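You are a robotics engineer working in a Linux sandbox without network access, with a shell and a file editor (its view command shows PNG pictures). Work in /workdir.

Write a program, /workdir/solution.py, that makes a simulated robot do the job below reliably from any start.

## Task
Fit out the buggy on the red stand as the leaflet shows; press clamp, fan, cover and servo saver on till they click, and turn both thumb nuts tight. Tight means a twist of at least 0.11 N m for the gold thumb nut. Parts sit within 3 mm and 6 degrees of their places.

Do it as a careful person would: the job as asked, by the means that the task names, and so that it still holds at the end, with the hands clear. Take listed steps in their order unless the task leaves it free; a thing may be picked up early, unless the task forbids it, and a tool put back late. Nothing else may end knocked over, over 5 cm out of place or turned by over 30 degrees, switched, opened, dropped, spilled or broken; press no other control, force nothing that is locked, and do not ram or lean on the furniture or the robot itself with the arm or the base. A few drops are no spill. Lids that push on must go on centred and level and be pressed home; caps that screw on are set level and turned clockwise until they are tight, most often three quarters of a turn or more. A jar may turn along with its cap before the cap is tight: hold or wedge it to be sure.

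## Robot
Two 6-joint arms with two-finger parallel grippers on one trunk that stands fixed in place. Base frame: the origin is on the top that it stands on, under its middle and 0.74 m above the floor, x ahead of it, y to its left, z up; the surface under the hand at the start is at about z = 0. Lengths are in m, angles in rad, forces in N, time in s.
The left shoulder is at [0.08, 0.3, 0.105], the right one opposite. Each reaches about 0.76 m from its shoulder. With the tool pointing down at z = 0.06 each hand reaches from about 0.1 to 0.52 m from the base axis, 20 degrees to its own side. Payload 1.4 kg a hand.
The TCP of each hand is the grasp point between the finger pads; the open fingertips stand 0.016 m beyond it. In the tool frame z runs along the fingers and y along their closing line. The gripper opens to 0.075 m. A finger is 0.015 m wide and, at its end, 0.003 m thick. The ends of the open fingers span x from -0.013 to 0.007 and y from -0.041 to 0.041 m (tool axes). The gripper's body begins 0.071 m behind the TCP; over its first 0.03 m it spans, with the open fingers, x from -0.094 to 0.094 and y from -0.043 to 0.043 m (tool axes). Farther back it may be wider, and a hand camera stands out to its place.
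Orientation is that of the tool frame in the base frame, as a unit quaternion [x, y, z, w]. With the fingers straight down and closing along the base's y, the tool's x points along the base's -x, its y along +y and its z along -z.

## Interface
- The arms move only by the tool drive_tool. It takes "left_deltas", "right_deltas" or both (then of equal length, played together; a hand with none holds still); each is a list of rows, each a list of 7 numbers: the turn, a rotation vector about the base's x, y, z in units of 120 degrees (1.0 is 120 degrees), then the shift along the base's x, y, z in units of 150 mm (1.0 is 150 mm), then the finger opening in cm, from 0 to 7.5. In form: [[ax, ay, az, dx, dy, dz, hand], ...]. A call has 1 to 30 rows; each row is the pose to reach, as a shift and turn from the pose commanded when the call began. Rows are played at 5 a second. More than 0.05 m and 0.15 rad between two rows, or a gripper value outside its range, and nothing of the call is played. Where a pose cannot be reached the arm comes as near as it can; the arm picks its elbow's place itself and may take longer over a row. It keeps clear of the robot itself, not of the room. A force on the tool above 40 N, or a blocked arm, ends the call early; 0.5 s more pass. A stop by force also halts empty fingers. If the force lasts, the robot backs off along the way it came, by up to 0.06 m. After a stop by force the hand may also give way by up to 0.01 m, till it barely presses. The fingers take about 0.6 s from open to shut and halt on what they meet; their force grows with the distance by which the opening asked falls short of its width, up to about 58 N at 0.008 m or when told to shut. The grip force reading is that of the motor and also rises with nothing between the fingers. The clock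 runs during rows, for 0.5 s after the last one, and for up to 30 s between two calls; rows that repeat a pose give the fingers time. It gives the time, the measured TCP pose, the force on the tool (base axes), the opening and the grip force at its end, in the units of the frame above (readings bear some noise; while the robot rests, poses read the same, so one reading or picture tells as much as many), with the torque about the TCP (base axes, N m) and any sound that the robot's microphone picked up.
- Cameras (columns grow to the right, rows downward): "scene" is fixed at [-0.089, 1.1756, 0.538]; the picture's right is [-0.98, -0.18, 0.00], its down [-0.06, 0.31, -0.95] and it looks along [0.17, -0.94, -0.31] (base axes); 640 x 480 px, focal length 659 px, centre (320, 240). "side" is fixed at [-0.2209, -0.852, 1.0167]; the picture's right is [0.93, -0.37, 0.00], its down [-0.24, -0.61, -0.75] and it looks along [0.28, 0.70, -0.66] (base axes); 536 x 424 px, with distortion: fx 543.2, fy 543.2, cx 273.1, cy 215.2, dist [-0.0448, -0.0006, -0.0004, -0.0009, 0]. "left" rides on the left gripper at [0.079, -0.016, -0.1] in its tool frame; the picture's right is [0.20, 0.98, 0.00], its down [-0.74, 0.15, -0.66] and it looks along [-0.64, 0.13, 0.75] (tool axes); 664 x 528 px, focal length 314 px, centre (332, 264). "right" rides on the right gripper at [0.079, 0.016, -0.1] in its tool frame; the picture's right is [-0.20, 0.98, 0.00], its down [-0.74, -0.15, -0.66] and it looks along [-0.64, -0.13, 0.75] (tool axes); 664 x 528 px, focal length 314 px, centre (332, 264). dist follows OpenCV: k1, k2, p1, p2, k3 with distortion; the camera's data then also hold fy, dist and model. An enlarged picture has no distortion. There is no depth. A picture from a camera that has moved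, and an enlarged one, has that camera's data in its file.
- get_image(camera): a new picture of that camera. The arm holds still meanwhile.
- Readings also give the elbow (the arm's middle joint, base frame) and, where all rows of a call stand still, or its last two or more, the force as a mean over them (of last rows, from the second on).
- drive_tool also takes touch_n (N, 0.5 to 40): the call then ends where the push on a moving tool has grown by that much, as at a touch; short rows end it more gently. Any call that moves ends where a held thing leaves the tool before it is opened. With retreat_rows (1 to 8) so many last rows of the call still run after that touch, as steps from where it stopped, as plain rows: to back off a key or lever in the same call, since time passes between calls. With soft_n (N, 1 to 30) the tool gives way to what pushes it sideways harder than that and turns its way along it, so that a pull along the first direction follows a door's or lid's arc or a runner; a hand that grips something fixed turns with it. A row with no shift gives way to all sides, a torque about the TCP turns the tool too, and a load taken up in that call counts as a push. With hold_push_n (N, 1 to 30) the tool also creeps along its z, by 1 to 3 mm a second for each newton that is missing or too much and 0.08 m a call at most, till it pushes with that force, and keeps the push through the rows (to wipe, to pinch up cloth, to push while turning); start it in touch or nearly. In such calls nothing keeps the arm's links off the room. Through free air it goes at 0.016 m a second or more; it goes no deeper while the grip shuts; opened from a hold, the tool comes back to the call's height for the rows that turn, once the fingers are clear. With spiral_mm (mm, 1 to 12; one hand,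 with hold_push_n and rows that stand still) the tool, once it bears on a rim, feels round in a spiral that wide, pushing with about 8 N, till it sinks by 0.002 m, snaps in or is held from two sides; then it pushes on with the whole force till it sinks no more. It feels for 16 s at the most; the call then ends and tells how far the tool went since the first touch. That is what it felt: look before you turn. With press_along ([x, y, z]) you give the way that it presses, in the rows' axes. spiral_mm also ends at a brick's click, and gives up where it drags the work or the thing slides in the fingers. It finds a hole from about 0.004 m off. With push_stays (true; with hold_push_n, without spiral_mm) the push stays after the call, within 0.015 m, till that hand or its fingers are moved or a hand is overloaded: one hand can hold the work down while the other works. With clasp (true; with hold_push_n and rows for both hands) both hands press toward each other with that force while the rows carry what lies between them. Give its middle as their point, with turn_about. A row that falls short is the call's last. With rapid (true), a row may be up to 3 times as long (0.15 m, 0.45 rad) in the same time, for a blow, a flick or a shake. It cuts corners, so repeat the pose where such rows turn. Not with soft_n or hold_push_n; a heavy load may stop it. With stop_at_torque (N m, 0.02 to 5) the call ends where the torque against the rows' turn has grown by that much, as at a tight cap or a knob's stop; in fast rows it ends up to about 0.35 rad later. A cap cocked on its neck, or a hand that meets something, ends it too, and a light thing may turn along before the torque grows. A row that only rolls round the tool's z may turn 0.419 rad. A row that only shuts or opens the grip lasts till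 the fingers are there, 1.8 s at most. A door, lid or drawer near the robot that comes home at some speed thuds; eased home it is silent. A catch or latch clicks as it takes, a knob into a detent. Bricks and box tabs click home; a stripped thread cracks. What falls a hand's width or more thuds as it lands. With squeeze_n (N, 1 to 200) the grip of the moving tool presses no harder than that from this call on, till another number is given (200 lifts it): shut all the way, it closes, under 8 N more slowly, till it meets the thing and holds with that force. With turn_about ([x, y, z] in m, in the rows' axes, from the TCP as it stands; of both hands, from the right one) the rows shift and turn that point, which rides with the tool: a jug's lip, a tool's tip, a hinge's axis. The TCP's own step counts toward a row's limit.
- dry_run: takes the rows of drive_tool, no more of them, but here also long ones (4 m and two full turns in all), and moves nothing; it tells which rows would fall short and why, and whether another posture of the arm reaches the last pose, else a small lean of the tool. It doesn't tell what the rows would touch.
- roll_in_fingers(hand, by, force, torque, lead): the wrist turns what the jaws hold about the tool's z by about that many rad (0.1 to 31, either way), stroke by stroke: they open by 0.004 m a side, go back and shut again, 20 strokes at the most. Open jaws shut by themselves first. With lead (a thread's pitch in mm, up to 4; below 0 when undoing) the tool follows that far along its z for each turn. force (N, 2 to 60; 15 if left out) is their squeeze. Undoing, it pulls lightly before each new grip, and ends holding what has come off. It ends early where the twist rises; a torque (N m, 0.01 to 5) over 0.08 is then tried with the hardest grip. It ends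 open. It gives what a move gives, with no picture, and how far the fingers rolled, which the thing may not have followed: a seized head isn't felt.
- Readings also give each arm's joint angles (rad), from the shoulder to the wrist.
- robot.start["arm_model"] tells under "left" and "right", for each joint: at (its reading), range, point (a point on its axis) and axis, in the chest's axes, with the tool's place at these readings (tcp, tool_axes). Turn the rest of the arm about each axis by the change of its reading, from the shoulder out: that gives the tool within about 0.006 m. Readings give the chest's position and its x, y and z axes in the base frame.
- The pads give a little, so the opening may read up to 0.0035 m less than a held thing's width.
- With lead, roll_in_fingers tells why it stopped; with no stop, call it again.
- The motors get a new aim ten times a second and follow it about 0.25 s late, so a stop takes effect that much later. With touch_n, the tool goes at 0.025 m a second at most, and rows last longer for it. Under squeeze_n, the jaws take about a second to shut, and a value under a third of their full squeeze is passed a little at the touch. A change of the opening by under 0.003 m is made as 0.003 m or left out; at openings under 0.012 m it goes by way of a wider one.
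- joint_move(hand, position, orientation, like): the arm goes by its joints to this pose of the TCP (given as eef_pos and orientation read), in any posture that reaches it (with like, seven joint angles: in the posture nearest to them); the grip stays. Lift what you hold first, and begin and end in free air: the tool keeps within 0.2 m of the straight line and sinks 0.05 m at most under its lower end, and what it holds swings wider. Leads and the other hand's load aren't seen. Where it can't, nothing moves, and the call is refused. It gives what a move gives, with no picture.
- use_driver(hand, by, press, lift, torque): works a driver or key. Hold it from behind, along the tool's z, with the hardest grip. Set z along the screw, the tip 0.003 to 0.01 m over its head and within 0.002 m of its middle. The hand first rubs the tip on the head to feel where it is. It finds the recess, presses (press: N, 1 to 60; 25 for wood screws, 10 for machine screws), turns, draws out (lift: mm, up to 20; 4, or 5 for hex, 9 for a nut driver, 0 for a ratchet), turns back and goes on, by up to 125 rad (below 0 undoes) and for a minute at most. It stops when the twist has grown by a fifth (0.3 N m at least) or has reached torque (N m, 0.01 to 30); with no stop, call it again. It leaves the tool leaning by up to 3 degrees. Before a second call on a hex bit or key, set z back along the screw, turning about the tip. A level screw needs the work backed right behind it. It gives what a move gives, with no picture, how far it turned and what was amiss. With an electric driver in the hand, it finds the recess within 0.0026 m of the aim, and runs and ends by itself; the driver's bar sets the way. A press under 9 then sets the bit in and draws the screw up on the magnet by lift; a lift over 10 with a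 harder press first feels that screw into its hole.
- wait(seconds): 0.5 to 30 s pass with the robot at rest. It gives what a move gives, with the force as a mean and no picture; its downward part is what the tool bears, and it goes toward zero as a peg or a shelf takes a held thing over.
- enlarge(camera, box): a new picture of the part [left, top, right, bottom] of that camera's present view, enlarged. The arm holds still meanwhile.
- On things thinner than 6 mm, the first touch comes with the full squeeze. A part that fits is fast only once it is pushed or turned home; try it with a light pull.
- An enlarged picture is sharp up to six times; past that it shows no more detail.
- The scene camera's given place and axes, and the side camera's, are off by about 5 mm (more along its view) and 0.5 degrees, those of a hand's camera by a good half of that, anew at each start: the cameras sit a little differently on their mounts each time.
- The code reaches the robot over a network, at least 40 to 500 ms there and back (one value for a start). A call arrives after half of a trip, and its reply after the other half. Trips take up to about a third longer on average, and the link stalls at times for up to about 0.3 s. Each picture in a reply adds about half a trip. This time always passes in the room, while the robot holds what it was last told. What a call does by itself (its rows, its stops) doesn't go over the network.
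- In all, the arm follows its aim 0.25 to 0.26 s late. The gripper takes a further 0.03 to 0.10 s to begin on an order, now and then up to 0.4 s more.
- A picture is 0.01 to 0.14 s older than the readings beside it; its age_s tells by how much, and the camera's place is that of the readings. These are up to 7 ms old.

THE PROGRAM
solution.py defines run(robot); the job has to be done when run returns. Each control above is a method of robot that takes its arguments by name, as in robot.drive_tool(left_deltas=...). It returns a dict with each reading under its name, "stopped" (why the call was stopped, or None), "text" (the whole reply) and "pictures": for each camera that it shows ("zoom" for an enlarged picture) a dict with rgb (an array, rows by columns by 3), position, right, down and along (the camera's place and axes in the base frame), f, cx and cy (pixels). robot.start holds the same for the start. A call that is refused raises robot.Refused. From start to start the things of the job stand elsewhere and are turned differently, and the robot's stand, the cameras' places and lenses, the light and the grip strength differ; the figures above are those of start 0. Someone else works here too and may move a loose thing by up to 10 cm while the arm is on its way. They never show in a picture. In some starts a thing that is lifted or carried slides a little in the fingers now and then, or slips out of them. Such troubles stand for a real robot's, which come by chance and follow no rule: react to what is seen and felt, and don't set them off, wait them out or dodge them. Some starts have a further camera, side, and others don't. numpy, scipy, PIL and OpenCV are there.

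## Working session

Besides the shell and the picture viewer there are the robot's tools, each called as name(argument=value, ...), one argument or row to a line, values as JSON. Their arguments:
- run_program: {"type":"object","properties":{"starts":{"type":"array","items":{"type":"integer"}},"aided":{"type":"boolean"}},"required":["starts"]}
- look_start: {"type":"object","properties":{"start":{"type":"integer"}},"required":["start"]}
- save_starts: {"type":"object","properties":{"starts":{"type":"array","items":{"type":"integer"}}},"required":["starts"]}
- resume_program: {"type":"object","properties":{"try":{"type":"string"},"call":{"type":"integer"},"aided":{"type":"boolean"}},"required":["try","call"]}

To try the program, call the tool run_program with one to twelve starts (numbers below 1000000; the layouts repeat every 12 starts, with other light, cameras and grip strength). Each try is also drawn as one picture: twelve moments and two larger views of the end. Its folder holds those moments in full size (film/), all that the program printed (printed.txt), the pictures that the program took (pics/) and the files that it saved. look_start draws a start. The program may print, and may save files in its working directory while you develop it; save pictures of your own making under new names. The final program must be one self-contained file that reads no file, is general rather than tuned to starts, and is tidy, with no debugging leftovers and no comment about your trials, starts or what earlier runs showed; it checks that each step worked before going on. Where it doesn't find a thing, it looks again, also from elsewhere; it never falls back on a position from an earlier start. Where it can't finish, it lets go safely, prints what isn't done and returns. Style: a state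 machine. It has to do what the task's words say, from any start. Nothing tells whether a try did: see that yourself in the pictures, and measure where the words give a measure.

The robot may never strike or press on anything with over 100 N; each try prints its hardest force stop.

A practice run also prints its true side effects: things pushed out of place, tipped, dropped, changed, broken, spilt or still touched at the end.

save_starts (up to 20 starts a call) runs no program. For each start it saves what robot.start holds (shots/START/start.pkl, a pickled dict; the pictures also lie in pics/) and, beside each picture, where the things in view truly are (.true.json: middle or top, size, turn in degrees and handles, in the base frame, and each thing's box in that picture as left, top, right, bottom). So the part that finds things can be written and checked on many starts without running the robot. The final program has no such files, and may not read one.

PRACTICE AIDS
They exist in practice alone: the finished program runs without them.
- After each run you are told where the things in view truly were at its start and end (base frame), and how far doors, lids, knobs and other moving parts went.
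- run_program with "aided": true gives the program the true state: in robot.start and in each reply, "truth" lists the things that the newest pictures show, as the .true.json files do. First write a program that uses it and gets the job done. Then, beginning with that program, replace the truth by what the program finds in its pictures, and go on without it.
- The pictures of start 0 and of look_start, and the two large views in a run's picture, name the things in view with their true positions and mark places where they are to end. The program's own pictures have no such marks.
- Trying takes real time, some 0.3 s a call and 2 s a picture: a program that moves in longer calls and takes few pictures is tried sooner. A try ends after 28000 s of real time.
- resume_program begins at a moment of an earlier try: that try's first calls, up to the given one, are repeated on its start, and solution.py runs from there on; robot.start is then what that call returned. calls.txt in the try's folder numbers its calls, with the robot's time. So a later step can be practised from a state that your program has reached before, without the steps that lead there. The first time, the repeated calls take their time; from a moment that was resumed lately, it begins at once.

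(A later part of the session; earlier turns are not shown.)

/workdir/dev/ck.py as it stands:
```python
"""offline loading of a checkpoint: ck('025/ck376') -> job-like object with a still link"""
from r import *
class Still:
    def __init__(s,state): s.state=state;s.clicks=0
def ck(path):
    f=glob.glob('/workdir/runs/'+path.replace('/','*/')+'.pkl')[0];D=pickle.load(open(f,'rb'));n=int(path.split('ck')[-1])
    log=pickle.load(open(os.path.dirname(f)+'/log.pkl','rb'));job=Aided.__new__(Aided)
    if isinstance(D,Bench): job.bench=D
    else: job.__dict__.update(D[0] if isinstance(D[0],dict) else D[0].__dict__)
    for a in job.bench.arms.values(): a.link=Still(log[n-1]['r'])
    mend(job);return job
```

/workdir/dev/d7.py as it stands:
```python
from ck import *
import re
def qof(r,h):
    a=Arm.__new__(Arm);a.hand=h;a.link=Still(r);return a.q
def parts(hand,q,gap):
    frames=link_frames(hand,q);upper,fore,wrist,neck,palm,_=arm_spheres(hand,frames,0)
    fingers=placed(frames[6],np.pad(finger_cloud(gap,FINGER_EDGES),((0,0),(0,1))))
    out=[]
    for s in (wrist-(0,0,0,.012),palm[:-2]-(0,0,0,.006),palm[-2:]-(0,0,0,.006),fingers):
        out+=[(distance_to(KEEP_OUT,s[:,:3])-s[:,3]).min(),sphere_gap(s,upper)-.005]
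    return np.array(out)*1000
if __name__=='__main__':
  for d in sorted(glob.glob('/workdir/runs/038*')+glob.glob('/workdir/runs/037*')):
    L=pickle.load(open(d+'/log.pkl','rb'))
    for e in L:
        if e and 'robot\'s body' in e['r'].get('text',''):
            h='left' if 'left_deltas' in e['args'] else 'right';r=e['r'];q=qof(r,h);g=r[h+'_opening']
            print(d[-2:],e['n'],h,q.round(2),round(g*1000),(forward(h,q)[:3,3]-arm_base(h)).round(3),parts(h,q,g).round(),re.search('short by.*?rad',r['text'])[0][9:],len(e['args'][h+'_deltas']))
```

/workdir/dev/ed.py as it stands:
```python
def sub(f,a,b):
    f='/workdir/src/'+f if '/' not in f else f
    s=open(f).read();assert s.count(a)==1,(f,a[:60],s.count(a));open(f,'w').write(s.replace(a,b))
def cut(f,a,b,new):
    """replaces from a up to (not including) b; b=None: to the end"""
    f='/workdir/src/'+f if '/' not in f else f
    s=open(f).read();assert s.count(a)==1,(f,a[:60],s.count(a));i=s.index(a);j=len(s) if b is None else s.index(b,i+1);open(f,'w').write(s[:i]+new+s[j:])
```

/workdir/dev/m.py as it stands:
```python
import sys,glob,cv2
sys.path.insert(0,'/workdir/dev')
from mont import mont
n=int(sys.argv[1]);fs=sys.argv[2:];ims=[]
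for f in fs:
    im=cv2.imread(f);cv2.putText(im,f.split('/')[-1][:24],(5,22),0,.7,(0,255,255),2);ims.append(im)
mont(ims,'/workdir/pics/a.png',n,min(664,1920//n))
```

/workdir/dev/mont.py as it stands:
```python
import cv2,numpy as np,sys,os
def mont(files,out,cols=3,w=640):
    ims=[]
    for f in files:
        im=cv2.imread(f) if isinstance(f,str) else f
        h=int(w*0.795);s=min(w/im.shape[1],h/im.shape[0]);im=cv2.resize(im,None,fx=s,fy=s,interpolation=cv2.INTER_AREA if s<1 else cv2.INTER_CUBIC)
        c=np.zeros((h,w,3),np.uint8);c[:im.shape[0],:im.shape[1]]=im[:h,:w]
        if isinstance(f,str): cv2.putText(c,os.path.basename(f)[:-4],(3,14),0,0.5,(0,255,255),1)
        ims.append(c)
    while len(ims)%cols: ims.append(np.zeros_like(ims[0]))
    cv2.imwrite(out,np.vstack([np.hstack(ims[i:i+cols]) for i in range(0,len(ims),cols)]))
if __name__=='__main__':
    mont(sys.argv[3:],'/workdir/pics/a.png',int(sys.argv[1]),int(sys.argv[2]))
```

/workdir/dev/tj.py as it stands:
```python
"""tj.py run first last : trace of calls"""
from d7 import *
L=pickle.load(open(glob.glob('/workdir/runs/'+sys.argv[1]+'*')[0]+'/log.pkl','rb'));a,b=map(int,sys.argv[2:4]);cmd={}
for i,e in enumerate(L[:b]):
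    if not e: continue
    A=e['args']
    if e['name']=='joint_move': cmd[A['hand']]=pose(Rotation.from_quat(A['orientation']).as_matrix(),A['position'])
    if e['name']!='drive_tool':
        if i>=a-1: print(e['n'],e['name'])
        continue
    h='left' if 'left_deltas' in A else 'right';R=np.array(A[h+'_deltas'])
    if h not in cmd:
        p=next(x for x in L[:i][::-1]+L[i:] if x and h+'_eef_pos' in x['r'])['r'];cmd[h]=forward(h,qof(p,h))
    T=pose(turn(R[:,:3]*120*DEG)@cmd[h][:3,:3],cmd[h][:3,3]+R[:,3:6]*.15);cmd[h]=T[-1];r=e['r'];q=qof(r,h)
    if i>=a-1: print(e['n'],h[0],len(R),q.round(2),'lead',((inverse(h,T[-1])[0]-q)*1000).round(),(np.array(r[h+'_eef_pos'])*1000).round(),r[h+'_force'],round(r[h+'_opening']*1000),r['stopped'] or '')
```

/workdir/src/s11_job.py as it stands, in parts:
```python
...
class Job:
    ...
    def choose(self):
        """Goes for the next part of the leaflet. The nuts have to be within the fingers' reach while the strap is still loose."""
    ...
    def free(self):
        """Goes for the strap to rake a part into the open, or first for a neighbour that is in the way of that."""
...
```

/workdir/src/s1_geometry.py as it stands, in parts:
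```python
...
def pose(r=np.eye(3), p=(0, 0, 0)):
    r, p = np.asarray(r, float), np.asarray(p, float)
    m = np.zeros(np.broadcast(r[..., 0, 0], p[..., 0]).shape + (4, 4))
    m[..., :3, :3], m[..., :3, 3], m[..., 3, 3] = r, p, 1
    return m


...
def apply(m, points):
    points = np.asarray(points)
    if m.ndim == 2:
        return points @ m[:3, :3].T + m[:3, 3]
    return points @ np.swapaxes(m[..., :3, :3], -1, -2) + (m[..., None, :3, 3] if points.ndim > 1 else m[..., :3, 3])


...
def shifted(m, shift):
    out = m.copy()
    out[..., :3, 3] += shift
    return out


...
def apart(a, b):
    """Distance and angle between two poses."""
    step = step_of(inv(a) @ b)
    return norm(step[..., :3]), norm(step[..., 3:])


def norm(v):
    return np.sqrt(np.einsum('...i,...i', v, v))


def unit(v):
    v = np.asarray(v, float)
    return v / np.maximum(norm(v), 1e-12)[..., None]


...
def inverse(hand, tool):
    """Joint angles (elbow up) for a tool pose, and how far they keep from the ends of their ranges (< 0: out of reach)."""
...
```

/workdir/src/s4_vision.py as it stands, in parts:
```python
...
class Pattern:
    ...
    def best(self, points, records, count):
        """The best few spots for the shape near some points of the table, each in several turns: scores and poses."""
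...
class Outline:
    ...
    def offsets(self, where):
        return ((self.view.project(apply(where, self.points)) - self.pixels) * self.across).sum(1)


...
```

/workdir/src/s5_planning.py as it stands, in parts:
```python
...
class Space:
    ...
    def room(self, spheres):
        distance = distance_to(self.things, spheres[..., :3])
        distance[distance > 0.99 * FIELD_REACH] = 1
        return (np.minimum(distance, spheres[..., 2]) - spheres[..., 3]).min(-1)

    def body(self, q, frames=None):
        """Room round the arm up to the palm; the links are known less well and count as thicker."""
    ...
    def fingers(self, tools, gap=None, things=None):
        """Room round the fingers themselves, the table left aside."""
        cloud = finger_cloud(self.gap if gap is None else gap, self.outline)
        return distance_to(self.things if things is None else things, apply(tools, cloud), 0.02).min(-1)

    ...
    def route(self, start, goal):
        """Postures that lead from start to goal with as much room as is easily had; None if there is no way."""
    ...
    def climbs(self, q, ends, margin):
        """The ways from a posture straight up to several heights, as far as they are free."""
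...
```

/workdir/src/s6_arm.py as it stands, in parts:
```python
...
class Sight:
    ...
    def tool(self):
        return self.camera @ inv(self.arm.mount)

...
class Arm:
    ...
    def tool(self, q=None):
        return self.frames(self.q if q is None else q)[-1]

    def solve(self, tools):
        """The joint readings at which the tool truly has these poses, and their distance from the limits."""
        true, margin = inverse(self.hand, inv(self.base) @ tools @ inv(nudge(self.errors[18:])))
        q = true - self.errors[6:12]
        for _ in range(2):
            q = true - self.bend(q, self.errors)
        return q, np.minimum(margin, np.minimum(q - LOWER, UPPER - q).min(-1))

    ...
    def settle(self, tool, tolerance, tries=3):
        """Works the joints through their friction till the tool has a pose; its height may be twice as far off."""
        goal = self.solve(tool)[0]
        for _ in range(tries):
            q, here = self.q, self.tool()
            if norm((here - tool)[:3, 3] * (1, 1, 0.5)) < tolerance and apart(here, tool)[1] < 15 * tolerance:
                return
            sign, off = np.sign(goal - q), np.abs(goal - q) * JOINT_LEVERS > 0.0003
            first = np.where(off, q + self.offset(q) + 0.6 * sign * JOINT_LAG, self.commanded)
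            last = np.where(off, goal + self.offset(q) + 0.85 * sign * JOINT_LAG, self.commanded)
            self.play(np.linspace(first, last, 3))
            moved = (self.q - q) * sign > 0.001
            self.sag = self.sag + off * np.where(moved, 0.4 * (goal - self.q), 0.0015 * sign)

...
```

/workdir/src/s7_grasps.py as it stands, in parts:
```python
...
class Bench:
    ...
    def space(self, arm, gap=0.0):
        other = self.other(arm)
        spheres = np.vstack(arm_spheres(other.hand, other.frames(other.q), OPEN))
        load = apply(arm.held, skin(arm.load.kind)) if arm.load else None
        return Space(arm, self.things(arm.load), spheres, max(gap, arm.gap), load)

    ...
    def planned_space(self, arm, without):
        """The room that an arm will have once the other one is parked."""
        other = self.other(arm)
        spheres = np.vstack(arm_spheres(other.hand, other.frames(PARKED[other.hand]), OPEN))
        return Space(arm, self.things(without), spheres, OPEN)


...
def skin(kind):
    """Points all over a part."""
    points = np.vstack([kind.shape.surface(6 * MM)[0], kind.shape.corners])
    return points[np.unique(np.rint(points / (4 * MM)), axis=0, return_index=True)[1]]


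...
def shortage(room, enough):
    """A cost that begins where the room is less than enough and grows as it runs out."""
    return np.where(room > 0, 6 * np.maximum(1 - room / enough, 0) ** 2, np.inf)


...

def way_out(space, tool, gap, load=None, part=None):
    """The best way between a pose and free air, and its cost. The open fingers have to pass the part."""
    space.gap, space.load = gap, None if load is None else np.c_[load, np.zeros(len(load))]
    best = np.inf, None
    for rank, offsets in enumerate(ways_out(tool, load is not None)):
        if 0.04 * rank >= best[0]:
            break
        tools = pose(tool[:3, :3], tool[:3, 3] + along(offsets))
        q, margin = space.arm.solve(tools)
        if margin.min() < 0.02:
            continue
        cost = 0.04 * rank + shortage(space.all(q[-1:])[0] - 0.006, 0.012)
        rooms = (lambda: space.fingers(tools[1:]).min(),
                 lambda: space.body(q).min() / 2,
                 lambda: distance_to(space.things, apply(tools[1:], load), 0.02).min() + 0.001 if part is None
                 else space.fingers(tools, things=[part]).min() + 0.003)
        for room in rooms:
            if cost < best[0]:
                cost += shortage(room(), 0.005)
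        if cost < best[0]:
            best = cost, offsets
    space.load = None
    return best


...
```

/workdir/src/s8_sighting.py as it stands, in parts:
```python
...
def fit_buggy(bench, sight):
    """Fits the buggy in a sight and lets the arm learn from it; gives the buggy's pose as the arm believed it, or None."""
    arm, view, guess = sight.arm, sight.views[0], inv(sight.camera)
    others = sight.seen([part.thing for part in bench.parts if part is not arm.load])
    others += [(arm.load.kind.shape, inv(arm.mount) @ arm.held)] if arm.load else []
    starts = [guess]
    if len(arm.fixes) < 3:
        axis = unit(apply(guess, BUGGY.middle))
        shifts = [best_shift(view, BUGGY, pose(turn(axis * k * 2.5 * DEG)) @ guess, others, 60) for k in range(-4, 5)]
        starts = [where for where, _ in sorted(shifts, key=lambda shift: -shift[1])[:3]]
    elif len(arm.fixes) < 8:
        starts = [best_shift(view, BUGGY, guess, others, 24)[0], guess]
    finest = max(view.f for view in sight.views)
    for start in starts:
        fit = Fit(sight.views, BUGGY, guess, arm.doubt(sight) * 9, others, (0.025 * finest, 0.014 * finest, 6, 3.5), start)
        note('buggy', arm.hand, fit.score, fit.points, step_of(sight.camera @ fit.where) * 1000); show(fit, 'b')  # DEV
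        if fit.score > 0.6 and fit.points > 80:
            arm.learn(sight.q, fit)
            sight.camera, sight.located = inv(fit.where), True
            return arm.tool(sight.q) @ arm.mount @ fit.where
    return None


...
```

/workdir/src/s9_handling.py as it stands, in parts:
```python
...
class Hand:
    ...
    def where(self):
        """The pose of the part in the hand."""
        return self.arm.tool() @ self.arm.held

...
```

```bash
cd /workdir/dev && cat >> tj.py <<'E'
    if i>=a-1 and len(sys.argv)>4: print('    rows',(inverse(h,T[-4:])[0][:,1:4]*1000).round().tolist(),'q',(q[1:4]*1000).round())
E
python tj.py 038_start50 129 135 1 | grep rows; python tj.py 038_start55 459 467 1 | grep rows;  cat ../runs/038_start5[0-5]/out.txt | grep "off after" | cut -c1-100 | shuf -n 25 --random-source=/bin/ls; grep -c "off after" ../runs/038_start5*/out.txt
```

```text
    rows [[625.0, 958.0, 1446.0], [726.0, 882.0, 1462.0], [827.0, 805.0, 1477.0], [928.0, 729.0, 1493.0]] q [ 902.  755. 1475.]
    rows [[868.0, 944.0, 1298.0], [956.0, 817.0, 1362.0], [1032.0, 675.0, 1429.0], [1032.0, 675.0, 1429.0]] q [1013.  688. 1416.]
    rows [[1027.0, 700.0, 1405.0], [1029.0, 705.0, 1401.0]] q [1017.  688. 1414.]
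    rows [[1029.0, 693.0, 1409.0], [1029.0, 698.0, 1406.0], [1029.0, 704.0, 1402.0]] q [1019.  703. 1407.]
    rows [[1011.0, 697.0, 1402.0], [1008.0, 694.0, 1402.0], [1005.0, 690.0, 1402.0]] q [1017.  675. 1409.]
    rows [[1005.0, 690.0, 1402.0], [1005.0, 690.0, 1402.0]] q [1018.  675. 1409.]
    rows [[947.0, 457.0, 1172.0], [951.0, 515.0, 1229.0], [954.0, 572.0, 1287.0], [958.0, 629.0, 1344.0]] q [ 945.  635. 1338.]
    rows [[924.0, 645.0, 1321.0], [904.0, 728.0, 1258.0], [892.0, 797.0, 1201.0], [886.0, 855.0, 1150.0]] q [ 904.  849. 1160.]
    rows [[896.0, 845.0, 1156.0], [891.0, 844.0, 1153.0], [886.0, 842.0, 1150.0]] q [ 905.  845. 1155.]
    rows [[895.0, 851.0, 1150.0], [890.0, 853.0, 1150.0], [885.0, 855.0, 1150.0]] q [ 899.  859. 1146.]
    rows [[883.0, 873.0, 1130.0], [883.0, 885.0, 1119.0], [882.0, 895.0, 1109.0]] q [ 899.  888. 1122.]
    rows [[889.0, 889.0, 1118.0], [886.0, 892.0, 1114.0], [883.0, 895.0, 1109.0]] q [ 898.  897. 1118.]
    rows [[887.0, 888.0, 1113.0], [884.0, 884.0, 1110.0], [882.0, 881.0, 1107.0]] q [ 893.  885. 1107.]
    rows [[882.0, 881.0, 1107.0], [882.0, 881.0, 1107.0]] q [ 892.  885. 1107.]
78 203s off after travel [-0.73 -18.7 32.9 -11.3 -0.98 3.8]
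159 493s off after travel [2.72 -23.2 43.4 -20.6 1.52 0.13]
36 97s off after travel [27.6 2.99 20.7 -6.3 20.8 17.1]
85 309s off after travel [-11.0 -20.9 25.3 -14.8 -6.8 -5.0]
726 1202s off after travel [19.1 -4.0 -16.9 11.0 33.2 10.0]
268 605s off after travel [0.85 -11.4 31.1 -18.5 -1.02 4.5]
131 462s off after travel [23.0 -21.2 31.6 -8.3 28.9 15.8]
272 629s off after travel [0.6 -22.8 37.0 -4.9 1.77 -4.0]
460 931s off after travel [16.9 32.7 -45.2 19.0 14.3 12.0]
21 58s off after travel [-6.8 22.4 -27.2 15.4 -4.4 -7.9]
20 49s off after travel [-11.6 -19.0 26.4 -8.7 -5.5 -6.9]
797 1239s off after travel [-15.9 -9.1 -9.5 9.6 -42.9 -8.8]
442 893s off after travel [9.3 -8.9 38.3 -40.5 19.0 17.7]
84 301s off after travel [8.4 19.4 -21.8 12.8 4.9 5.2]
487 913s off after travel [1.44 -10.7 29.8 -24.6 -2.65 3.7]
730 1206s off after travel [-3.4 33.2 -54.8 28.9 -2.89 -7.5]
752 1236s off after travel [1.66 44.8 -90.2 43.9 -0.5 0.62]
1288 2035s off after travel [11.5 8.8 -25.8 18.3 4.5 7.1]
316 679s off after travel [-8.1 -26.4 9.5 9.7 -3.2 -7.2]
222 590s off after travel [2.63 23.1 -15.8 9.7 -2.33 6.4]
228 602s off after travel [1.56 -12.3 73.0 -35.1 1.19 6.8]
../runs/038_start50/out.txt:4
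../runs/038_start51/out.txt:7
../runs/038_start52/out.txt:1
../runs/038_start53/out.txt:6
../runs/038_start54/out.txt:3
../runs/038_start55/out.txt:0
```

```bash
cd /workdir/dev && python - <<'E'
from ed import *
sub('s6_arm.py','''        """Works the joints through their friction till the tool has a pose; its height may be twice as far off."""
        goal = self.solve(tool)[0]
        for _ in range(tries):
            q, here = self.q, self.tool()
            if norm((here - tool)[:3, 3] * (1, 1, 0.5)) < tolerance and apart(here, tool)[1] < 15 * tolerance:
                return
''','''        """Works the joints through their friction till the tool has a pose; its height may be twice as far off.

        After so many tries it goes on only while the tool is far off.
        """
        goal = self.solve(tool)[0]
        for allowed in [tolerance] * tries + [tolerance + 0.0012] * 3:
            q, here = self.q, self.tool()
            if norm((here - tool)[:3, 3] * (1, 1, 0.5)) < allowed and apart(here, tool)[1] < 15 * allowed:
                return
''')
E
cd ..; grep -B7 -A3 "no free way" runs/038_start55/out.txt | cut -c1-150 | head -60; grep -B6 -A3 "buggy is not where" runs/038_start5[13]/out.txt | cut -c16-170
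```

```text
504 809s CHECKPOINT choose 7
504 829s rake servo saver [66.6 -114.1 8.5] 8.9
504 829s MOVE strap right 1.58 36.0 > 7.3 36.0 [20.3 -167.9 3.0] [102.4 -27.4 0] tip [0 0 9.2] w 11.5
508 836s part strap 0.97 486 [5.0 0.42 -0.46] [0.03 -0.21 -0.06]
508 836s    truth strap at [100.0 -235.0 7.0] yaw 100.0 tilt 0 | error [4.7 0.42 -0.46] 0.02
513 838s grip [0.02 -0.12 -0.6] 10.8 11.5 52.7 [-1.3 0.7 2.5]
514 839s lifted 10.8 [-1.9 -2.7 -1.1] [0.19 -0.56 -4.6]
514 862s TROUBLE the right arm has no free way
514 864s aside 1.89 [-25.0 -285.0 0]
516 871s load strap 0.96 590 [-0.91 -0.17 0.03] [-0.05 -0.66 -0.06]
522 875s put down [0.86 0.59 -1.53 0.01 -0.65 0.14] [0.9 -0.1 0.7]
--
529 884s CHECKPOINT choose 7
529 914s rake servo saver [65.8 -115.0 8.5] 8.9
529 914s MOVE strap right 1.81 36.0 > 7.1 36.0 [19.5 -168.9 3.0] [102.4 -27.4 0] tip [0 0 9.2] w 11.5
531 921s part strap 0.97 613 [0.25 -1.55 -1.63] [0.04 -0.27 -0.23]
531 921s    truth strap at [-28.0 -285.0 7.0] yaw 80.0 tilt 0 | error [4.0 -0.96 -1.63] -0.09
534 923s grip [-0.09 -0.09 -0.43] 10.8 11.5 52.8 [-0.6 0.6 3.5]
535 924s lifted 10.8 [0.1 -1.2 -1.4] [-0.78 -0.37 -2.56]
535 936s TROUBLE the right arm has no free way
535 937s aside 1.58 [-250.0 -160.0 0]
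537 943s load strap 0.94 595 [-0.84 -0.13 0.01] [0.29 -0.2 -0.08]
543 946s put down [-0.7 1.32 -1.31 0.32 -0.09 -0.03] [1.3 0.1 2.7]
--
550 953s CHECKPOINT choose 7
550 979s rake servo saver [66.1 -114.9 8.5] 8.3
550 979s MOVE strap right 1.58 36.0 > 6.7 36.0 [19.8 -168.7 3.0] [102.4 -27.4 0] tip [0 0 9.2] w 11.5
552 984s part strap 0.98 497 [0.69 -0.34 -1.79] [0.03 0.04 0.3]
552 984s    truth strap at [-253.0 -161.0 7.0] yaw 120.0 tilt 0 | error [2.99 1.95 -1.79] 0.28
557 986s grip [0.02 0.82 -1.3] 10.8 11.5 53.1 [-0.7 1.2 0.6]
558 987s lifted 10.8 [-0.2 -0.5 -1.6] [1.24 -0.8 -4.4]
558 1007s TROUBLE the right arm has no free way
558 1008s aside 1.85 [-250.0 -160.0 0]
560 1012s load strap 0.79 602 [0.39 -0.25 -2.07] [0.23 -0.21 -0.11]
566 1015s put down [-0.15 -0.05 -1.11 0.02 0.03 -0.11] [-1.5 -0.8 2.1]
1/out.txt-938 1435s grip [-0.27 -0.04 1.13] 18.6 20.0 50.0 [-0.5 1.2 0.1]
1/out.txt-939 1436s lifted 18.6 [0.9 -0.7 -0.8] [-0.94 0.19 -2.68]
1/out.txt-940 1437s CHECKPOINT seat 11
1/out.txt-942 1439s load thumb nut 0.68 289 [-1.88 -0.07 0.25] [-0.18 0.62 0.01]
1/out.txt-945 1441s load thumb nut 0.76 268 [-0.32 0.09 0.47] [-0.13 0.22 -0.03]
1/out.txt-945 1441s buggy left 0.56 769 [0.05 0.02 -0.73 3.3 2.79 5.6]
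1/out.txt:945 1441s TROUBLE the buggy is not where it was
1/out.txt-945 1444s aside 0 [-150.0 -35.0 0]
1/out.txt-947 1449s load thumb nut 0.69 292 [-0.22 0.01 0.27] [-0.15 0.21 0.01]
1/out.txt-953 1453s put down [-0.01 -0.77 -1.64 0.04 -0.08 0.03] [0.1 0.6 2.9]

3/out.txt-1170 1851s grip [0.07 -0.52 0.53] 18.7 20.0 59.6 [-0.1 1.2 1.9]
3/out.txt-1171 1852s lifted 18.7 [-0.7 -0.6 -1] [-1.5 -1.34 -0.64]
3/out.txt-1172 1852s CHECKPOINT seat 11
3/out.txt-1174 1855s load thumb nut 0.68 285 [0.47 0.03 0.58] [-0.09 0.06 -0.13]
3/out.txt-1177 1857s load thumb nut 0.75 256 [-0.31 0.06 0.42] [0.19 -0.08 -0.17]
3/out.txt-1177 1858s buggy left 0.55 808 [0.09 -0.71 0 -0.85 -3.2 -4.7]
3/out.txt:1177 1858s TROUBLE the buggy is not where it was
3/out.txt-1178 1861s aside 0 [-25.0 240.0 0]
3/out.txt-1180 1866s load thumb nut 0.73 283 [0.12 0.01 -0.05] [-0.1 0.48 -0.15]
3/out.txt-1184 1868s put down [-0.76 0.04 -1.99 0.05 -0.04 -0.06] [0.9 -0.3 3.9]
```

```bash
cd /workdir; ls runs/038_start51 | grep -i "fit09\(45\|42\)"; ls runs/038_start53 | grep "fit1177"; python dev/m.py 2 runs/038_start51/fit0945b.jpg runs/038_start53/fit1177b.jpg; cat runs/038*/out.txt | grep " buggy [lr]" | awk '{print $5}' | sort -n | awk '{a[NR]=$1} END{print a[1],a[5],a[10],a[20],a[40],a[80],a[int(NR/2)],NR}'; cat runs/038*/out.txt | grep " buggy [lr]" | awk '$5<0.66' | cut -c1-100 | sort -k5 -n | tail -32
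```

```text
fit0942l.jpg
fit0945b.jpg
fit0945l.jpg
fit1177b.jpg
fit1177l.jpg
0 0 0 0 0 0.34 0.74 715
45 120s buggy left 0.61 218 [-1.96 2.65 -0.82 5.2 3.5 -0.77]
572 1023s buggy right 0.61 458 [1.8 0.33 0.61 0.4 3.9 2.48]
84 283s buggy right 0.61 119 [0.98 -3.2 -2.23 -10.2 6.9 -12.9]
38 110s buggy left 0.62 294 [-0.29 -1.79 0.45 1.61 1.07 -0.17]
44 114s buggy right 0.62 181 [0.35 1.09 2.33 7.0 -0.19 -4.0]
51 130s buggy left 0.62 171 [-3.0 -0.52 1.13 1.25 8.0 0.4]
721 1207s buggy left 0.62 828 [0.39 -0.19 -0.63 0 0.17 -1.57]
885 1416s buggy left 0.62 484 [-0.08 -0.29 0.6 -0.91 6.8 -5.9]
928 1555s buggy left 0.62 475 [-1.19 0.52 -0.13 -1.18 5.8 -0.55]
1013 1637s buggy left 0.63 1055 [0.12 1.77 -0.02 -1.18 -0.4 -0.2]
134 478s buggy right 0.63 428 [-0.83 1.4 -0.19 1.95 1.16 4.6]
41 106s buggy left 0.63 42 [-1.55 0.6 -1.45 0.25 5.9 3.2]
430 852s buggy left 0.63 66 [-1.05 -0.88 0.48 -2.76 1.54 0.13]
502 1074s buggy right 0.63 155 [1.91 -0.85 0.55 1.13 -5.6 -1.51]
78 286s buggy right 0.63 282 [-0.1 0.25 0.17 -4.3 -3.2 5.9]
953 1490s buggy right 0.63 854 [-0.33 0.96 -0.91 -1.98 -0.53 1.56]
97 325s buggy left 0.63 155 [-1.5 -0.98 0.25 -1.58 0.25 -6.2]
99 333s buggy left 0.63 159 [-1.68 3.7 -2.64 6.5 5.7 4.1]
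41 106s buggy left 0.64 43 [-1.5 0.59 -1.47 0.2 5.9 3.5]
437 884s buggy right 0.64 213 [0.11 0.46 -0.79 0.78 -2.77 3.5]
730 1185s buggy left 0.64 1148 [1.06 0.09 -0.1 -4.2 4.0 2.47]
90 302s buggy right 0.64 437 [1.82 -1.77 1.13 -1.57 -7.7 0.12]
1064 1693s buggy left 0.65 723 [-0.64 1.07 -1.62 13.0 -0.7 8.3]
1144 1850s buggy left 0.65 552 [0.43 1.29 -0.72 -4.9 0.66 3.0]
13 38s buggy left 0.65 1520 [3.3 4.5 0.85 2.17 -12.2 9.2]
40 112s buggy left 0.65 301 [-1.21 1.48 -0.08 3.4 5.9 4.2]
419 820s buggy left 0.65 738 [1.44 0.08 -0.25 -5.7 1.84 2.08]
43 109s buggy right 0.65 155 [0.04 0.48 0.52 -2.32 -0.01 -0.46]
51 137s buggy left 0.65 302 [1.42 0.88 1.47 -2.17 -3.1 1.6]
610 1005s buggy left 0.65 909 [0.54 -0.26 -0.28 0.1 -1.48 -2.42]
66 181s buggy right 0.65 212 [-2.56 -2.14 0.66 -0.23 1.95 -1.24]
782 1279s buggy left 0.65 254 [-2.73 0.37 -1.62 9.6 0.96 -14.6]
```

View /workdir/pics/a.png

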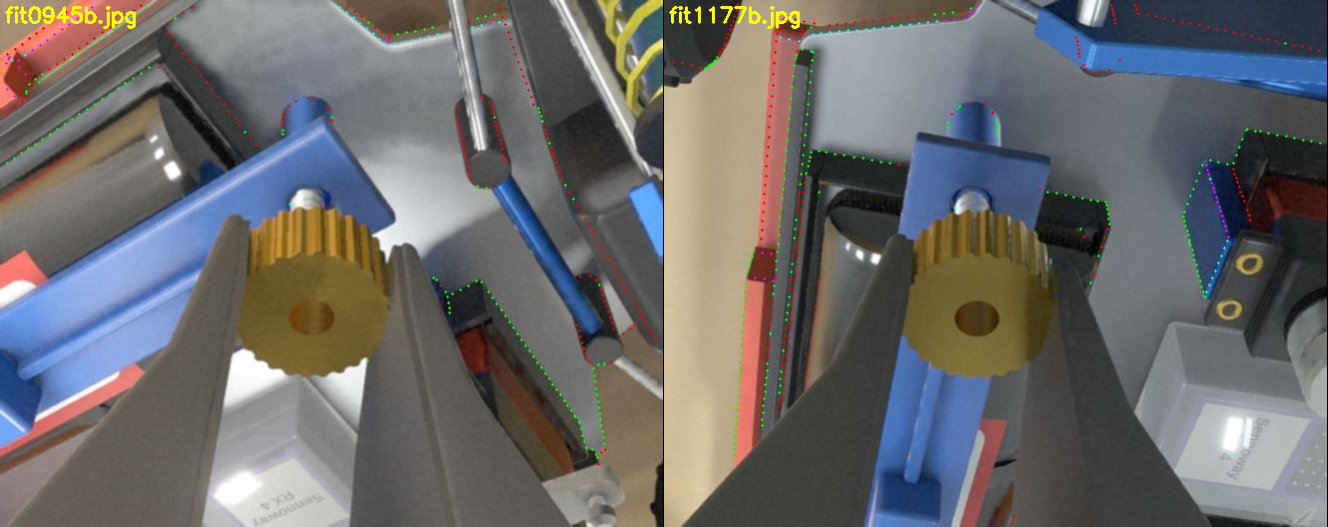

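```bash
cd /workdir; sed -n 330,525p src/s7_grasps.py; sed -n '/^566 /,$p' runs/038_start55/out.txt | grep -E "MOVE|rake|TROUB" | head -8 | cut -c1-160
```

```text
    lean = np.arctan2(-tools[..., 2, 0], -tools[..., 2, 2])
    tipped = tools @ pose(rot(1, np.sign(lean) * np.clip(np.abs(lean) - 25 * DEG, 0, 18 * DEG))) @ inv(grasp)
    return shifted(tipped, -Z * apply(tipped, kind.shape.corners)[..., 2].min(-1, keepdims=True))


def best_holds(options, count=4):
    """Some of the cheapest grasps that also serve on the open table, for each way that the part can lie there."""
    tools, found = grasps(options.kind)[0], {}
    for rest in options.kind.rests:
        costs = options.costs + table_costs(options.space.arm.hand, release_poses(options.kind, rest, tools) @ tools)
        usable = (index for index in np.argsort(costs)[:4 * count] if np.isfinite(costs[index]) and options.hold(index)[1])
        found.update({index: options.hold(index)[1] for index in itertools.islice(usable, count)})
    return list(found.values())


def turnovers(kind):
    """The slanting grasps with which a part can be turned over, rated with the moves that are then still to come."""
    if len(kind.rests) == 1:
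        return []
    return [types.SimpleNamespace(grasp=tool, width=width, cost=10) for tool, width, cost, _ in zip(*grasps(kind))
            if cost < 0.1 and abs(tool[1, 1]) > 0.9 and np.cos(52 * DEG) < -tool[2, 2] < np.cos(38 * DEG)]


def staged_move(bench, part, firsts, goals, away=()):
    """The best move to a free place with one of some (space, hold) pairs, rated with the move that can follow it."""
    kind = part.kind
    lasts = [(goal.space, hold) for goal in goals for hold in best_holds(goal) + turnovers(kind)]
    if not firsts or not lasts:
        return np.inf, None
    places, place_costs = free_places(bench, part, away)
    releases = [release_poses(kind, places, hold.grasp)[:, None] for _, hold in firsts]
    variants = [places[:, None] @ kind.alike[::max(1, kind.turns // 4)]] * len(lasts)
    visits = list(zip(firsts + lasts, releases + variants))

    def rated(costs, among):
        drops, lifts = costs[:len(firsts)], costs[len(firsts):]
        return drops, place_costs[among] + lifts.min(0) + STAGING_COST

    drops, after = rated(np.array([hold.cost + reach_costs(space.arm, poses @ hold.grasp).min(1)
                                   for (space, hold), poses in visits]), slice(None))
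    rough = drops.min(0) + after
    short = np.argsort(rough)[:min(150, np.isfinite(rough).sum())]
    drops, after = rated(np.array([hold.cost + hold_costs(space, poses[short] @ hold.grasp, hold.width)[0].min(1)
                                   for (space, hold), poses in visits]), short)

    def exact(k):
        row = drops[:, k].argmin()
        space, first = firsts[row]
        drop = Hold(space, kind, first.index, releases[row][short[k], 0])
        return first.cost + drop.cost + after[k], (first, drop)

    return cheapest(drops.min(0) + after, exact, 4)


def direct_move(pick, goal):
    def exact(index):
        (pick_cost, first), (goal_cost, last) = pick.hold(index), goal.hold(index)
        return pick_cost + goal_cost, (first, last)

    return cheapest(pick.costs + goal.costs, exact)


def first_holds(picks):
    return [(pick.space, hold) for pick in picks for hold in best_holds(pick)]


def next_move(bench, part, picks, goals, away=()):
    """The cost of bringing a part to a goal, and the holds for taking it up and for putting it down next, if there are any."""
    moves = [direct_move(*pair) for pair in zip(picks, goals)]
    if min(cost for cost, _ in moves) > min(p.costs.min() for p in picks) + min(g.costs.min() for g in goals) + STAGING_COST:
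        moves.append(staged_move(bench, part, first_holds(picks), goals, away))
    return min(moves, key=lambda choice: choice[0])


# ----------------------------------------------------------------------------------------------------------------------
# Raking: a part that the fingers cannot get at is pushed into the open with the edge or the end of the strap
# ----------------------------------------------------------------------------------------------------------------------
RAKE_HEIGHTS, RAKE_GAP = (0.003, 0.0075), 0.006
RAKE_EDGES = [(yaw, (0.01 * np.cos(yaw), 0.089 - overlap), 0.002 / (overlap - 0.008) * 2.5)
              for yaw in (0, np.pi) for overlap in (0.04, 0.025, 0.013)] + [(-np.pi / 2, (0, 0.089), 1.5)]


def plight(bench, part, points):
    """How bad it is for a part to lie at these points: how far they are from the open table, and how open that is."""
    grid = table_grid(0.015)
    return (openness_costs(bench, grid, part) + 60 * norm(points[:, None] - grid)).min(1)


def handiness(bench, part, places):
    """A quick guess at the cost of the best grasp of a part at each of some places."""
    tools, widths, costs, _ = grasps(part.kind)
    some = np.nonzero(costs < 1.2)[0][::3] if len(costs) < 200 else np.nonzero(costs < 0.2)[0][::2]
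    places, best = places[:, None] @ part.kind.alike[::max(1, part.kind.turns // 8)], np.inf
    for arm in bench.arms.values():
        space = bench.planned_space(arm, part)
        space.outline = FINGER_POINTS[::6]
        best = np.minimum(best, [(hold_costs(space, place[:, None] @ tools[some], widths[some])[0] + costs[some]).min()
                                 for place in places])
    return best


def strokes(bench, part):
    """Poses of the strap at the start of a push, its shifts, and the costs; the best first."""
    obstacles = [thing for thing in bench.things(part) if thing[0] is not STRAP.shape]
    points, middle, rake = apply(part.where, skin(part.kind)), part.middle * (1, 1, 0), skin(STRAP)[::3]
    low = points[points[:, 2] < points[:, 2].min() + 0.012] - middle
    headings, lengths = np.arange(24) * 15 * DEG, np.array([0.025, 0.045, 0.07, 0.1, 0.135, 0.175])
    ends = middle + rot(2, headings)[:, None, :, 0] * lengths[:, None]
    plights = plight(bench, part, np.vstack([middle, *ends]))
    squeeze, found = min(0.003, distance_to(obstacles, points, 0.02).min()) - 0.0012, []
    for heading, end_costs in zip(headings, plights[1:].reshape(24, -1)):
        way, local = rot(2, heading) @ X, low @ rot(2, heading)
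        steps = np.arange(0.005, lengths[-1] + 0.011, 0.005)
        free = np.minimum.accumulate(distance_to(obstacles, points[::2] + steps[:, None, None] * way, 0.02).min(1))
        rolls = 4 * (way @ part.where[:3, 1]) ** 2 if part.kind is MOTOR else 0
        for yaw, at, way_cost in RAKE_EDGES:
            start = flat(0, 0, RAKE_HEIGHTS[0], yaw) @ flat(-at[0], -at[1])
            span = apply(start, STRAP.shape.corners)[:, 1]
            faced = local[(local[:, 1] > span.min() - 0.002) & (local[:, 1] < span.max() + 0.002)]
            rear = faced[:, 0].min()
            touch = faced[faced[:, 0] < rear + 0.004, 1]
            askew = max(touch.min(), -touch.max(), 0) / 0.015
            start = flat(*middle[:2], 0, heading) @ shifted(start, X * (rear - RAKE_GAP))
            swept = apply(start, rake) + np.r_[0, steps][::2, None, None] * way
            rises = np.subtract(RAKE_HEIGHTS, RAKE_HEIGHTS[0])
            rooms = np.minimum.accumulate([distance_to(obstacles, swept + Z * rise, 0.02).min(1) for rise in rises], 1)
            room_costs = shortage(rooms - 0.001, 0.007) + rises[:, None] * 200
            for length, end_cost in zip(lengths, end_costs):
                k = int(length / 0.005)
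                level = room_costs[:, k // 2 + 1].argmin()
                cost = (0.7 * end_cost + rolls + (way_cost + askew ** 2) * (0.5 + 10 * length) + 3 * length
                        + room_costs[level, k // 2 + 1] + 0.3 * shortage(free[k] + 0.002, 0.008))
                if end_cost < plights[0] + 1 and free[k] > squeeze and np.isfinite(cost):
                    found.append((shifted(start, Z * rises[level]), way * length, cost, end_cost < plights[0] - 0.7))
    shifts = list({tuple(shift) for _, shift, *_ in found})
    after = dict(zip(shifts, handiness(bench, part, pose(p=shifts) @ part.where))) if found else {}
    found = [(start, shift + unit(shift) * RAKE_GAP, cost + min(after[tuple(shift)], 12))
             for start, shift, cost, gains in found if gains or after[tuple(shift)] < WORST_HOLD]
    return sorted(found, key=lambda stroke: stroke[2])


class Sweep:
    """A grasp of the strap for one stroke, with the loaded hand's way to its start."""

    def __init__(self, space, index, where, shift, cost, pushed):
        self.arm, self.index, self.where, self.shift, self.pushed = space.arm, index, where, shift, pushed
        self.grasp, self.width = grasps(STRAP)[0][index], grasps(STRAP)[1][index]
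        self.tool, things = where @ self.grasp, space.things
        space.things = things + [pushed.thing]
        way_cost, self.loaded_way = way_out(space, self.tool, self.width, apply(inv(self.grasp), skin(STRAP)))
        self.cost, space.things = cost + way_cost, things


class Sweeps(Options):
    """An arm's grasps of the strap for pushing a part."""

    def __init__(self, space, pushed, choices):
        space.things, space.gap = [thing for thing in space.things if thing[1] is not pushed.where], 0.012
        self.space, self.kind, self.pushed, self.holds = space, STRAP, pushed, {}
        self.choices = [(start @ variant, shift, cost) for start, shift, cost in choices for variant in STRAP.alike]
        starts, shifts, costs = map(np.array, zip(*self.choices))
        tools, _, grasp_costs, _ = grasps(STRAP)
        usable = np.rint(np.arccos(np.clip(-tools[:, 2, 2], -1, 1)) / (6 * DEG)) % 2 == 0
        self.table = costs[:, None] + np.where(usable, 0.3 * (grasp_costs + lean_costs(tools)), np.inf)
        worst = np.zeros_like(self.table)
        for share in (0, 1, 0.5, 0.25, 0.75):
            for cells in np.array_split(np.argwhere(np.isfinite(self.table + worst)), 10):
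                row, column = cells.T
                poses = shifted(starts[row], share * shifts[row]) @ tools[column]
                worst[row, column] = np.maximum(worst[row, column], self.hardships(poses) if len(row) else 0)
        self.table += worst
        self.costs = self.table.min(0)

    def hardships(self, tools):
        q, margin = self.space.arm.solve(tools)
        costs, fingers = shortage(margin - 0.03, 0.12) + failure_costs(self.space.arm, tools), finger_cloud(0.012, FINGER_POINTS[::6])
        for room in (lambda use: distance_to(self.space.things + [self.pushed.thing], apply(tools[use], fingers), 0.02).min(-1),
                     lambda use: self.space.body(q[use])):
            use = np.isfinite(costs)
            if use.any():
                costs[use] += shortage(room(use) - 0.003, 0.01)
        return costs

    def work_out(self, index, row):
        return Sweep(self.space, index, *self.choices[row][:2], self.table[row, index], self.pushed)


def rake_move(bench, part, strap, picks):
    """The cost of pushing a part, and the holds for the next move with the strap on the way to that, if there are any."""
    choices = strokes(bench, part)
    for some in filter(None, (choices[:60], choices[60:200], choices[200:])):
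        sweeps = [Sweeps(bench.planned_space(pick.space.arm, strap), part, some) for pick in picks]
        cost, move = next_move(bench, strap, picks, sweeps, [part.middle])
        if move:
            return cost, move
    return np.inf, None
573 1051s rake servo saver [63.2 -115.4 8.5] 11.2
573 1051s MOVE strap left 0.67 0 > 10.6 0 [31.7 -191.4 3.0] [106.0 0 0] tip [0 -13.0 6.0] w 11.5
589 1075s raked [21.2 0 0] [0.62 0.26 -0.54 -0.1 -0.4 0.24] [-2.3 0.5 -0.9]
590 1076s raked [42.4 0 0] [-0.17 -0.98 -0.52 -0.05 -0.34 0.15] [-4.1 1.6 -0.6]
591 1077s raked [63.6 0 0] [0.14 -1.07 -0 -0.04 -0.32 -0.07] [-3.8 0.9 -1.5]
592 1078s raked [84.8 0 0] [-0.38 -1.31 -0.36 -0.08 -0.59 0.03] [-2.3 1 -1.1]
593 1079s raked [106.0 0 0] [0.03 -0.89 0.44 -0.16 -0.65 0.07] [-3.6 1.9 -1.2]
609 1108s MOVE servo saver left 0 0 > 0 0 seat 0 tip [0 0 3] w 15.0
```

```bash
cd /workdir/dev; cat > w1.py <<'E'
from ck import *
job=ck('038_start55/ck504');b=job.bench
job.choose();job.free();first,sw=job.holds;arm=first.arm;print(sw.cost,sw.loaded_way,sw.where[:3,3])
pickle.dump((job.__dict__,'x'),open('/tmp/w1.pkl','wb'))
arm.load,arm.held=job.part,inv(first.grasp)
sp=b.planned_space(arm,job.part);sp.gap=.0115;sp.load=np.c_[apply(arm.held,skin(STRAP)),np.zeros(len(skin(STRAP)))]
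q0=arm.solve(shifted(first.tool,first.loaded_way[-1]))[0];q1=arm.solve(shifted(sw.tool,sw.loaded_way[-1]))[0]
print(q0,q1,sp.all(np.array([q0,q1])));ends=list(zip((q0,q1),sp.all(np.array([q0,q1]))))
for m in(.022,.014,.008): print([len(sp.climbs(q,ends,m)) for q in(q0,q1)])
T=arm.tool(q1)
for d in(X,-X,Y,-Y,Z,-T[:3,2]): print(d,(sp.all(arm.solve(pose(p=d*np.arange(0,.1,.01)[:,None])@T)[0])*1000).round())
t=time.time();print(sp.route(q0,q1),time.time()-t)
E
python w1.py
```

```text
7.3300356612134205 [array([-0.0046, -0.017 ,  0.0243])] [ 0.0203 -0.1679  0.003 ]
[0.8802 0.5545 1.3948 0.6567 0.3579 0.6256] [ 0.9265  0.4493  1.6388  0.4234 -0.2553 -0.2897] [0.0297 0.0092]
[4, 1]
[4, 1]
[4, 1]
[1. 0. 0.] [ 9.  9.  5.  1. -3. -3. -3. -3. -1.  6.]
[-1. -0. -0.] [9. 4. 1. 1. 3. 3. 3. 3. 3. 1.]
[0. 1. 0.] [  9.   2.  -0.  -3. -12. -21. -17. -21. -13. -18.]
[-0. -1. -0.] [ 9.  3. -4. -8. -8. -6. -1.  2. -4. -4.]
[0. 0. 1.] [ 9.  0. -4. -4. -4. -3. -5. -6. -0.  6.]
[-0.1521 -0.5678  0.809 ] [ 9.  2. -3. -4. -4. -4. -2.  0.  5. 10.]
None 14.039360523223877
```

```bash
cd /workdir/dev; python - <<'E'
from ed import *
sub('s7_grasps.py',"""        cost = 0.04 * rank + shortage(space.all(q[-1:])[0] - 0.006, 0.012)
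        rooms = (lambda: space.fingers(tools[1:]).min(),
                 lambda: space.body(q).min() / 2,
""","""        room = space.all(q[-1:])[0]
        cost = 0.04 * rank + shortage(room - 0.006, 0.012)
        rooms = (lambda: space.fingers(tools[1:]).min(),
                 lambda: space.body(q).min() / 2,
                 lambda: onward_room(space, tools[-1], offsets[-1]) if room < 0.025 else room,
""")
sub('s7_grasps.py',"        for room in rooms:\n            if cost < best[0]:\n                cost += shortage(room(), 0.005)","        for least in rooms:\n            if cost < best[0]:\n                cost += shortage(least(), 0.005)")
sub('s7_grasps.py','''def way_out(space''','''def onward_room(space, tool, heading):
    """The room on the best of some straight ways on from a pose; there is none where that pose lies in a pocket."""
    ways = unit([Z, -tool[:3, 2], heading])[:, None] * [[0.015], [0.03], [0.05], [0.07]]
    q, margin = space.arm.solve(pose(p=ways.reshape(-1, 3)) @ tool)
    return np.where(margin > 0, space.all(q), 0.006).reshape(3, -1).min(1).max() - 0.003


def way_out(space''')
sub('s8_sighting.py',"        if fit.score > 0.6 and fit.points > 80:\n","        as_believed = fit.points > 400 and np.less(apart(guess, fit.where), (0.003, 0.015)).all()\n        if fit.score > (0.42 if as_believed else 0.6) and fit.points > 80:\n")
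E
python w1.py | head -3; cd ..; grep -B45 -A3 "thumb nut does not go" runs/038_start53/out.txt | cut -c1-130 | grep -v "^[0-9]* [0-9]*s tap" 
```

```text
7.730520367621383 [array([0.   , 0.   , 0.003]), array([ 0.0155, -0.058 ,  0.003 ]), array([ 0.0155, -0.058 ,  0.038 ])] [ 0.0559 -0.1956  0.003 ]
[0.8802 0.5545 1.3948 0.6567 0.3579 0.6256] [ 0.6562  0.5842  1.3445  0.9084 -0.6097 -1.075 ] [0.0297 0.0161]
[4, 1]
1106 1778s    sink 7.0 [1.46 2.09 8.7 0.11 -0.02 0] [-0.9 -0.6 7.7]
1108 1781s    sink 7.0 [0.85 1.58 7.9 0.13 -0.1 -0.21] [0.8 -0.9 7.4]
1110 1784s    sink 7.0 [-0.19 0.01 7.3 0.64 0.21 0.34] [-0.4 -0.1 6.3]
1112 1787s    sink 7.0 [0.07 -1.65 8.2 0.2 -0.08 -0.36] [0.4 0.8 5.7]
1113 1788s pull [-0.28 -0.95 7.4 -0.14 0.25 0.08] [1.1 0.2 -0.5]
1116 1790s load thumb nut 0.75 236 [-0.12 -0.08 0.21] [0.02 -0.06 -0.02]
1116 1790s buggy left 0.81 531 [0.33 0.29 0.14 0.49 -0.92 -0.33]
1116 1790s    truth thumb nut at [-34.0 79.0 93.0] yaw 68.0 tilt 1 | error [-0.88 0.52 -1.23] 6.8
1118 1793s    sink 7.0 [-4.7 2.22 6.8 0.66 0.16 -0.23] [-1.9 -1.2 5.1]
1120 1796s    sink 7.0 [0.27 -0.34 7.6 0.25 -0.42 0] [0.7 -0.7 3.6]
1122 1799s    sink 7.0 [-0.91 -0.46 7.4 0.15 0.19 -0.23] [0.3 -0.2 3.8]
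1124 1802s    sink 7.0 [1.25 2.63 8.8 0.2 -0.27 -0.36] [-0.8 -0.6 5.1]
1126 1806s    sink 7.0 [0.27 0.38 7.5 0.15 0.17 -0.51] [-2.8 0.1 4.1]
1128 1809s    sink 7.0 [0.09 1.34 8.3 0.19 0.02 0.18] [-0.8 0 4.4]
1130 1812s    sink 7.0 [-0.01 -1.76 7.9 0.19 -0.11 0.12] [0.6 1.3 2.2]
1132 1814s    sink 7.0 [-0.59 0.69 7.3 0.2 -0.22 -0.03] [-2.2 -0.8 5.0]
1134 1816s    sink 7.0 [-1.38 -0.19 7.7 0.18 -0.08 0.12] [-1.6 -0.2 5.5]
1136 1819s    sink 7.0 [-0.06 -0.85 7.9 0.19 0.22 -0] [-0.5 1.2 5.6]
1138 1821s    sink 7.0 [2.68 1.63 9.0 0.07 -0.37 0.16] [-0.7 0.1 6.1]
1140 1824s    sink 7.0 [1.27 -0.8 8.0 0.14 -0.36 -0.04] [-0.6 2.4 6.5]
1142 1826s    sink 7.0 [-2.68 2.03 8.3 0.16 -0.11 -0.02] [-1.6 0.4 7.5]
1144 1828s    sink 7.0 [-0.4 0.25 7.5 0.17 -0.23 -0.01] [1.1 -0.7 3.6]
1146 1830s    sink 7.0 [0.74 -0.13 7.6 0.17 0.2 0.04] [0 1.1 5.9]
1147 1831s pull [0.04 -0.71 5.7 -0.16 0.12 0.04] [-0.4 0.7 -0.8]
1150 1833s load thumb nut 0.76 236 [-0.06 -0.04 0.04] [0.09 -0.19 -0.01]
1150 1833s buggy left 0.8 549 [-0.02 0.52 0.27 0.48 0.44 -0.92]
1150 1833s    truth thumb nut at [-35.0 80.0 92.0] yaw 68.0 tilt 0 | error [-0.35 0.45 -1.53] 6.8
1150 1833s TROUBLE the thumb nut does not go into its place
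1151 1837s aside 0.43 [-25.0 240.0 0]
1153 1841s load thumb nut 0.66 263 [0.09 0.09 -0.01] [-0.01 -0.2 -0.03]
1159 1845s put down [0.53 0.45 -1.22 0.22 -0.31 0.03] [0.1 0.5 3.5]
```

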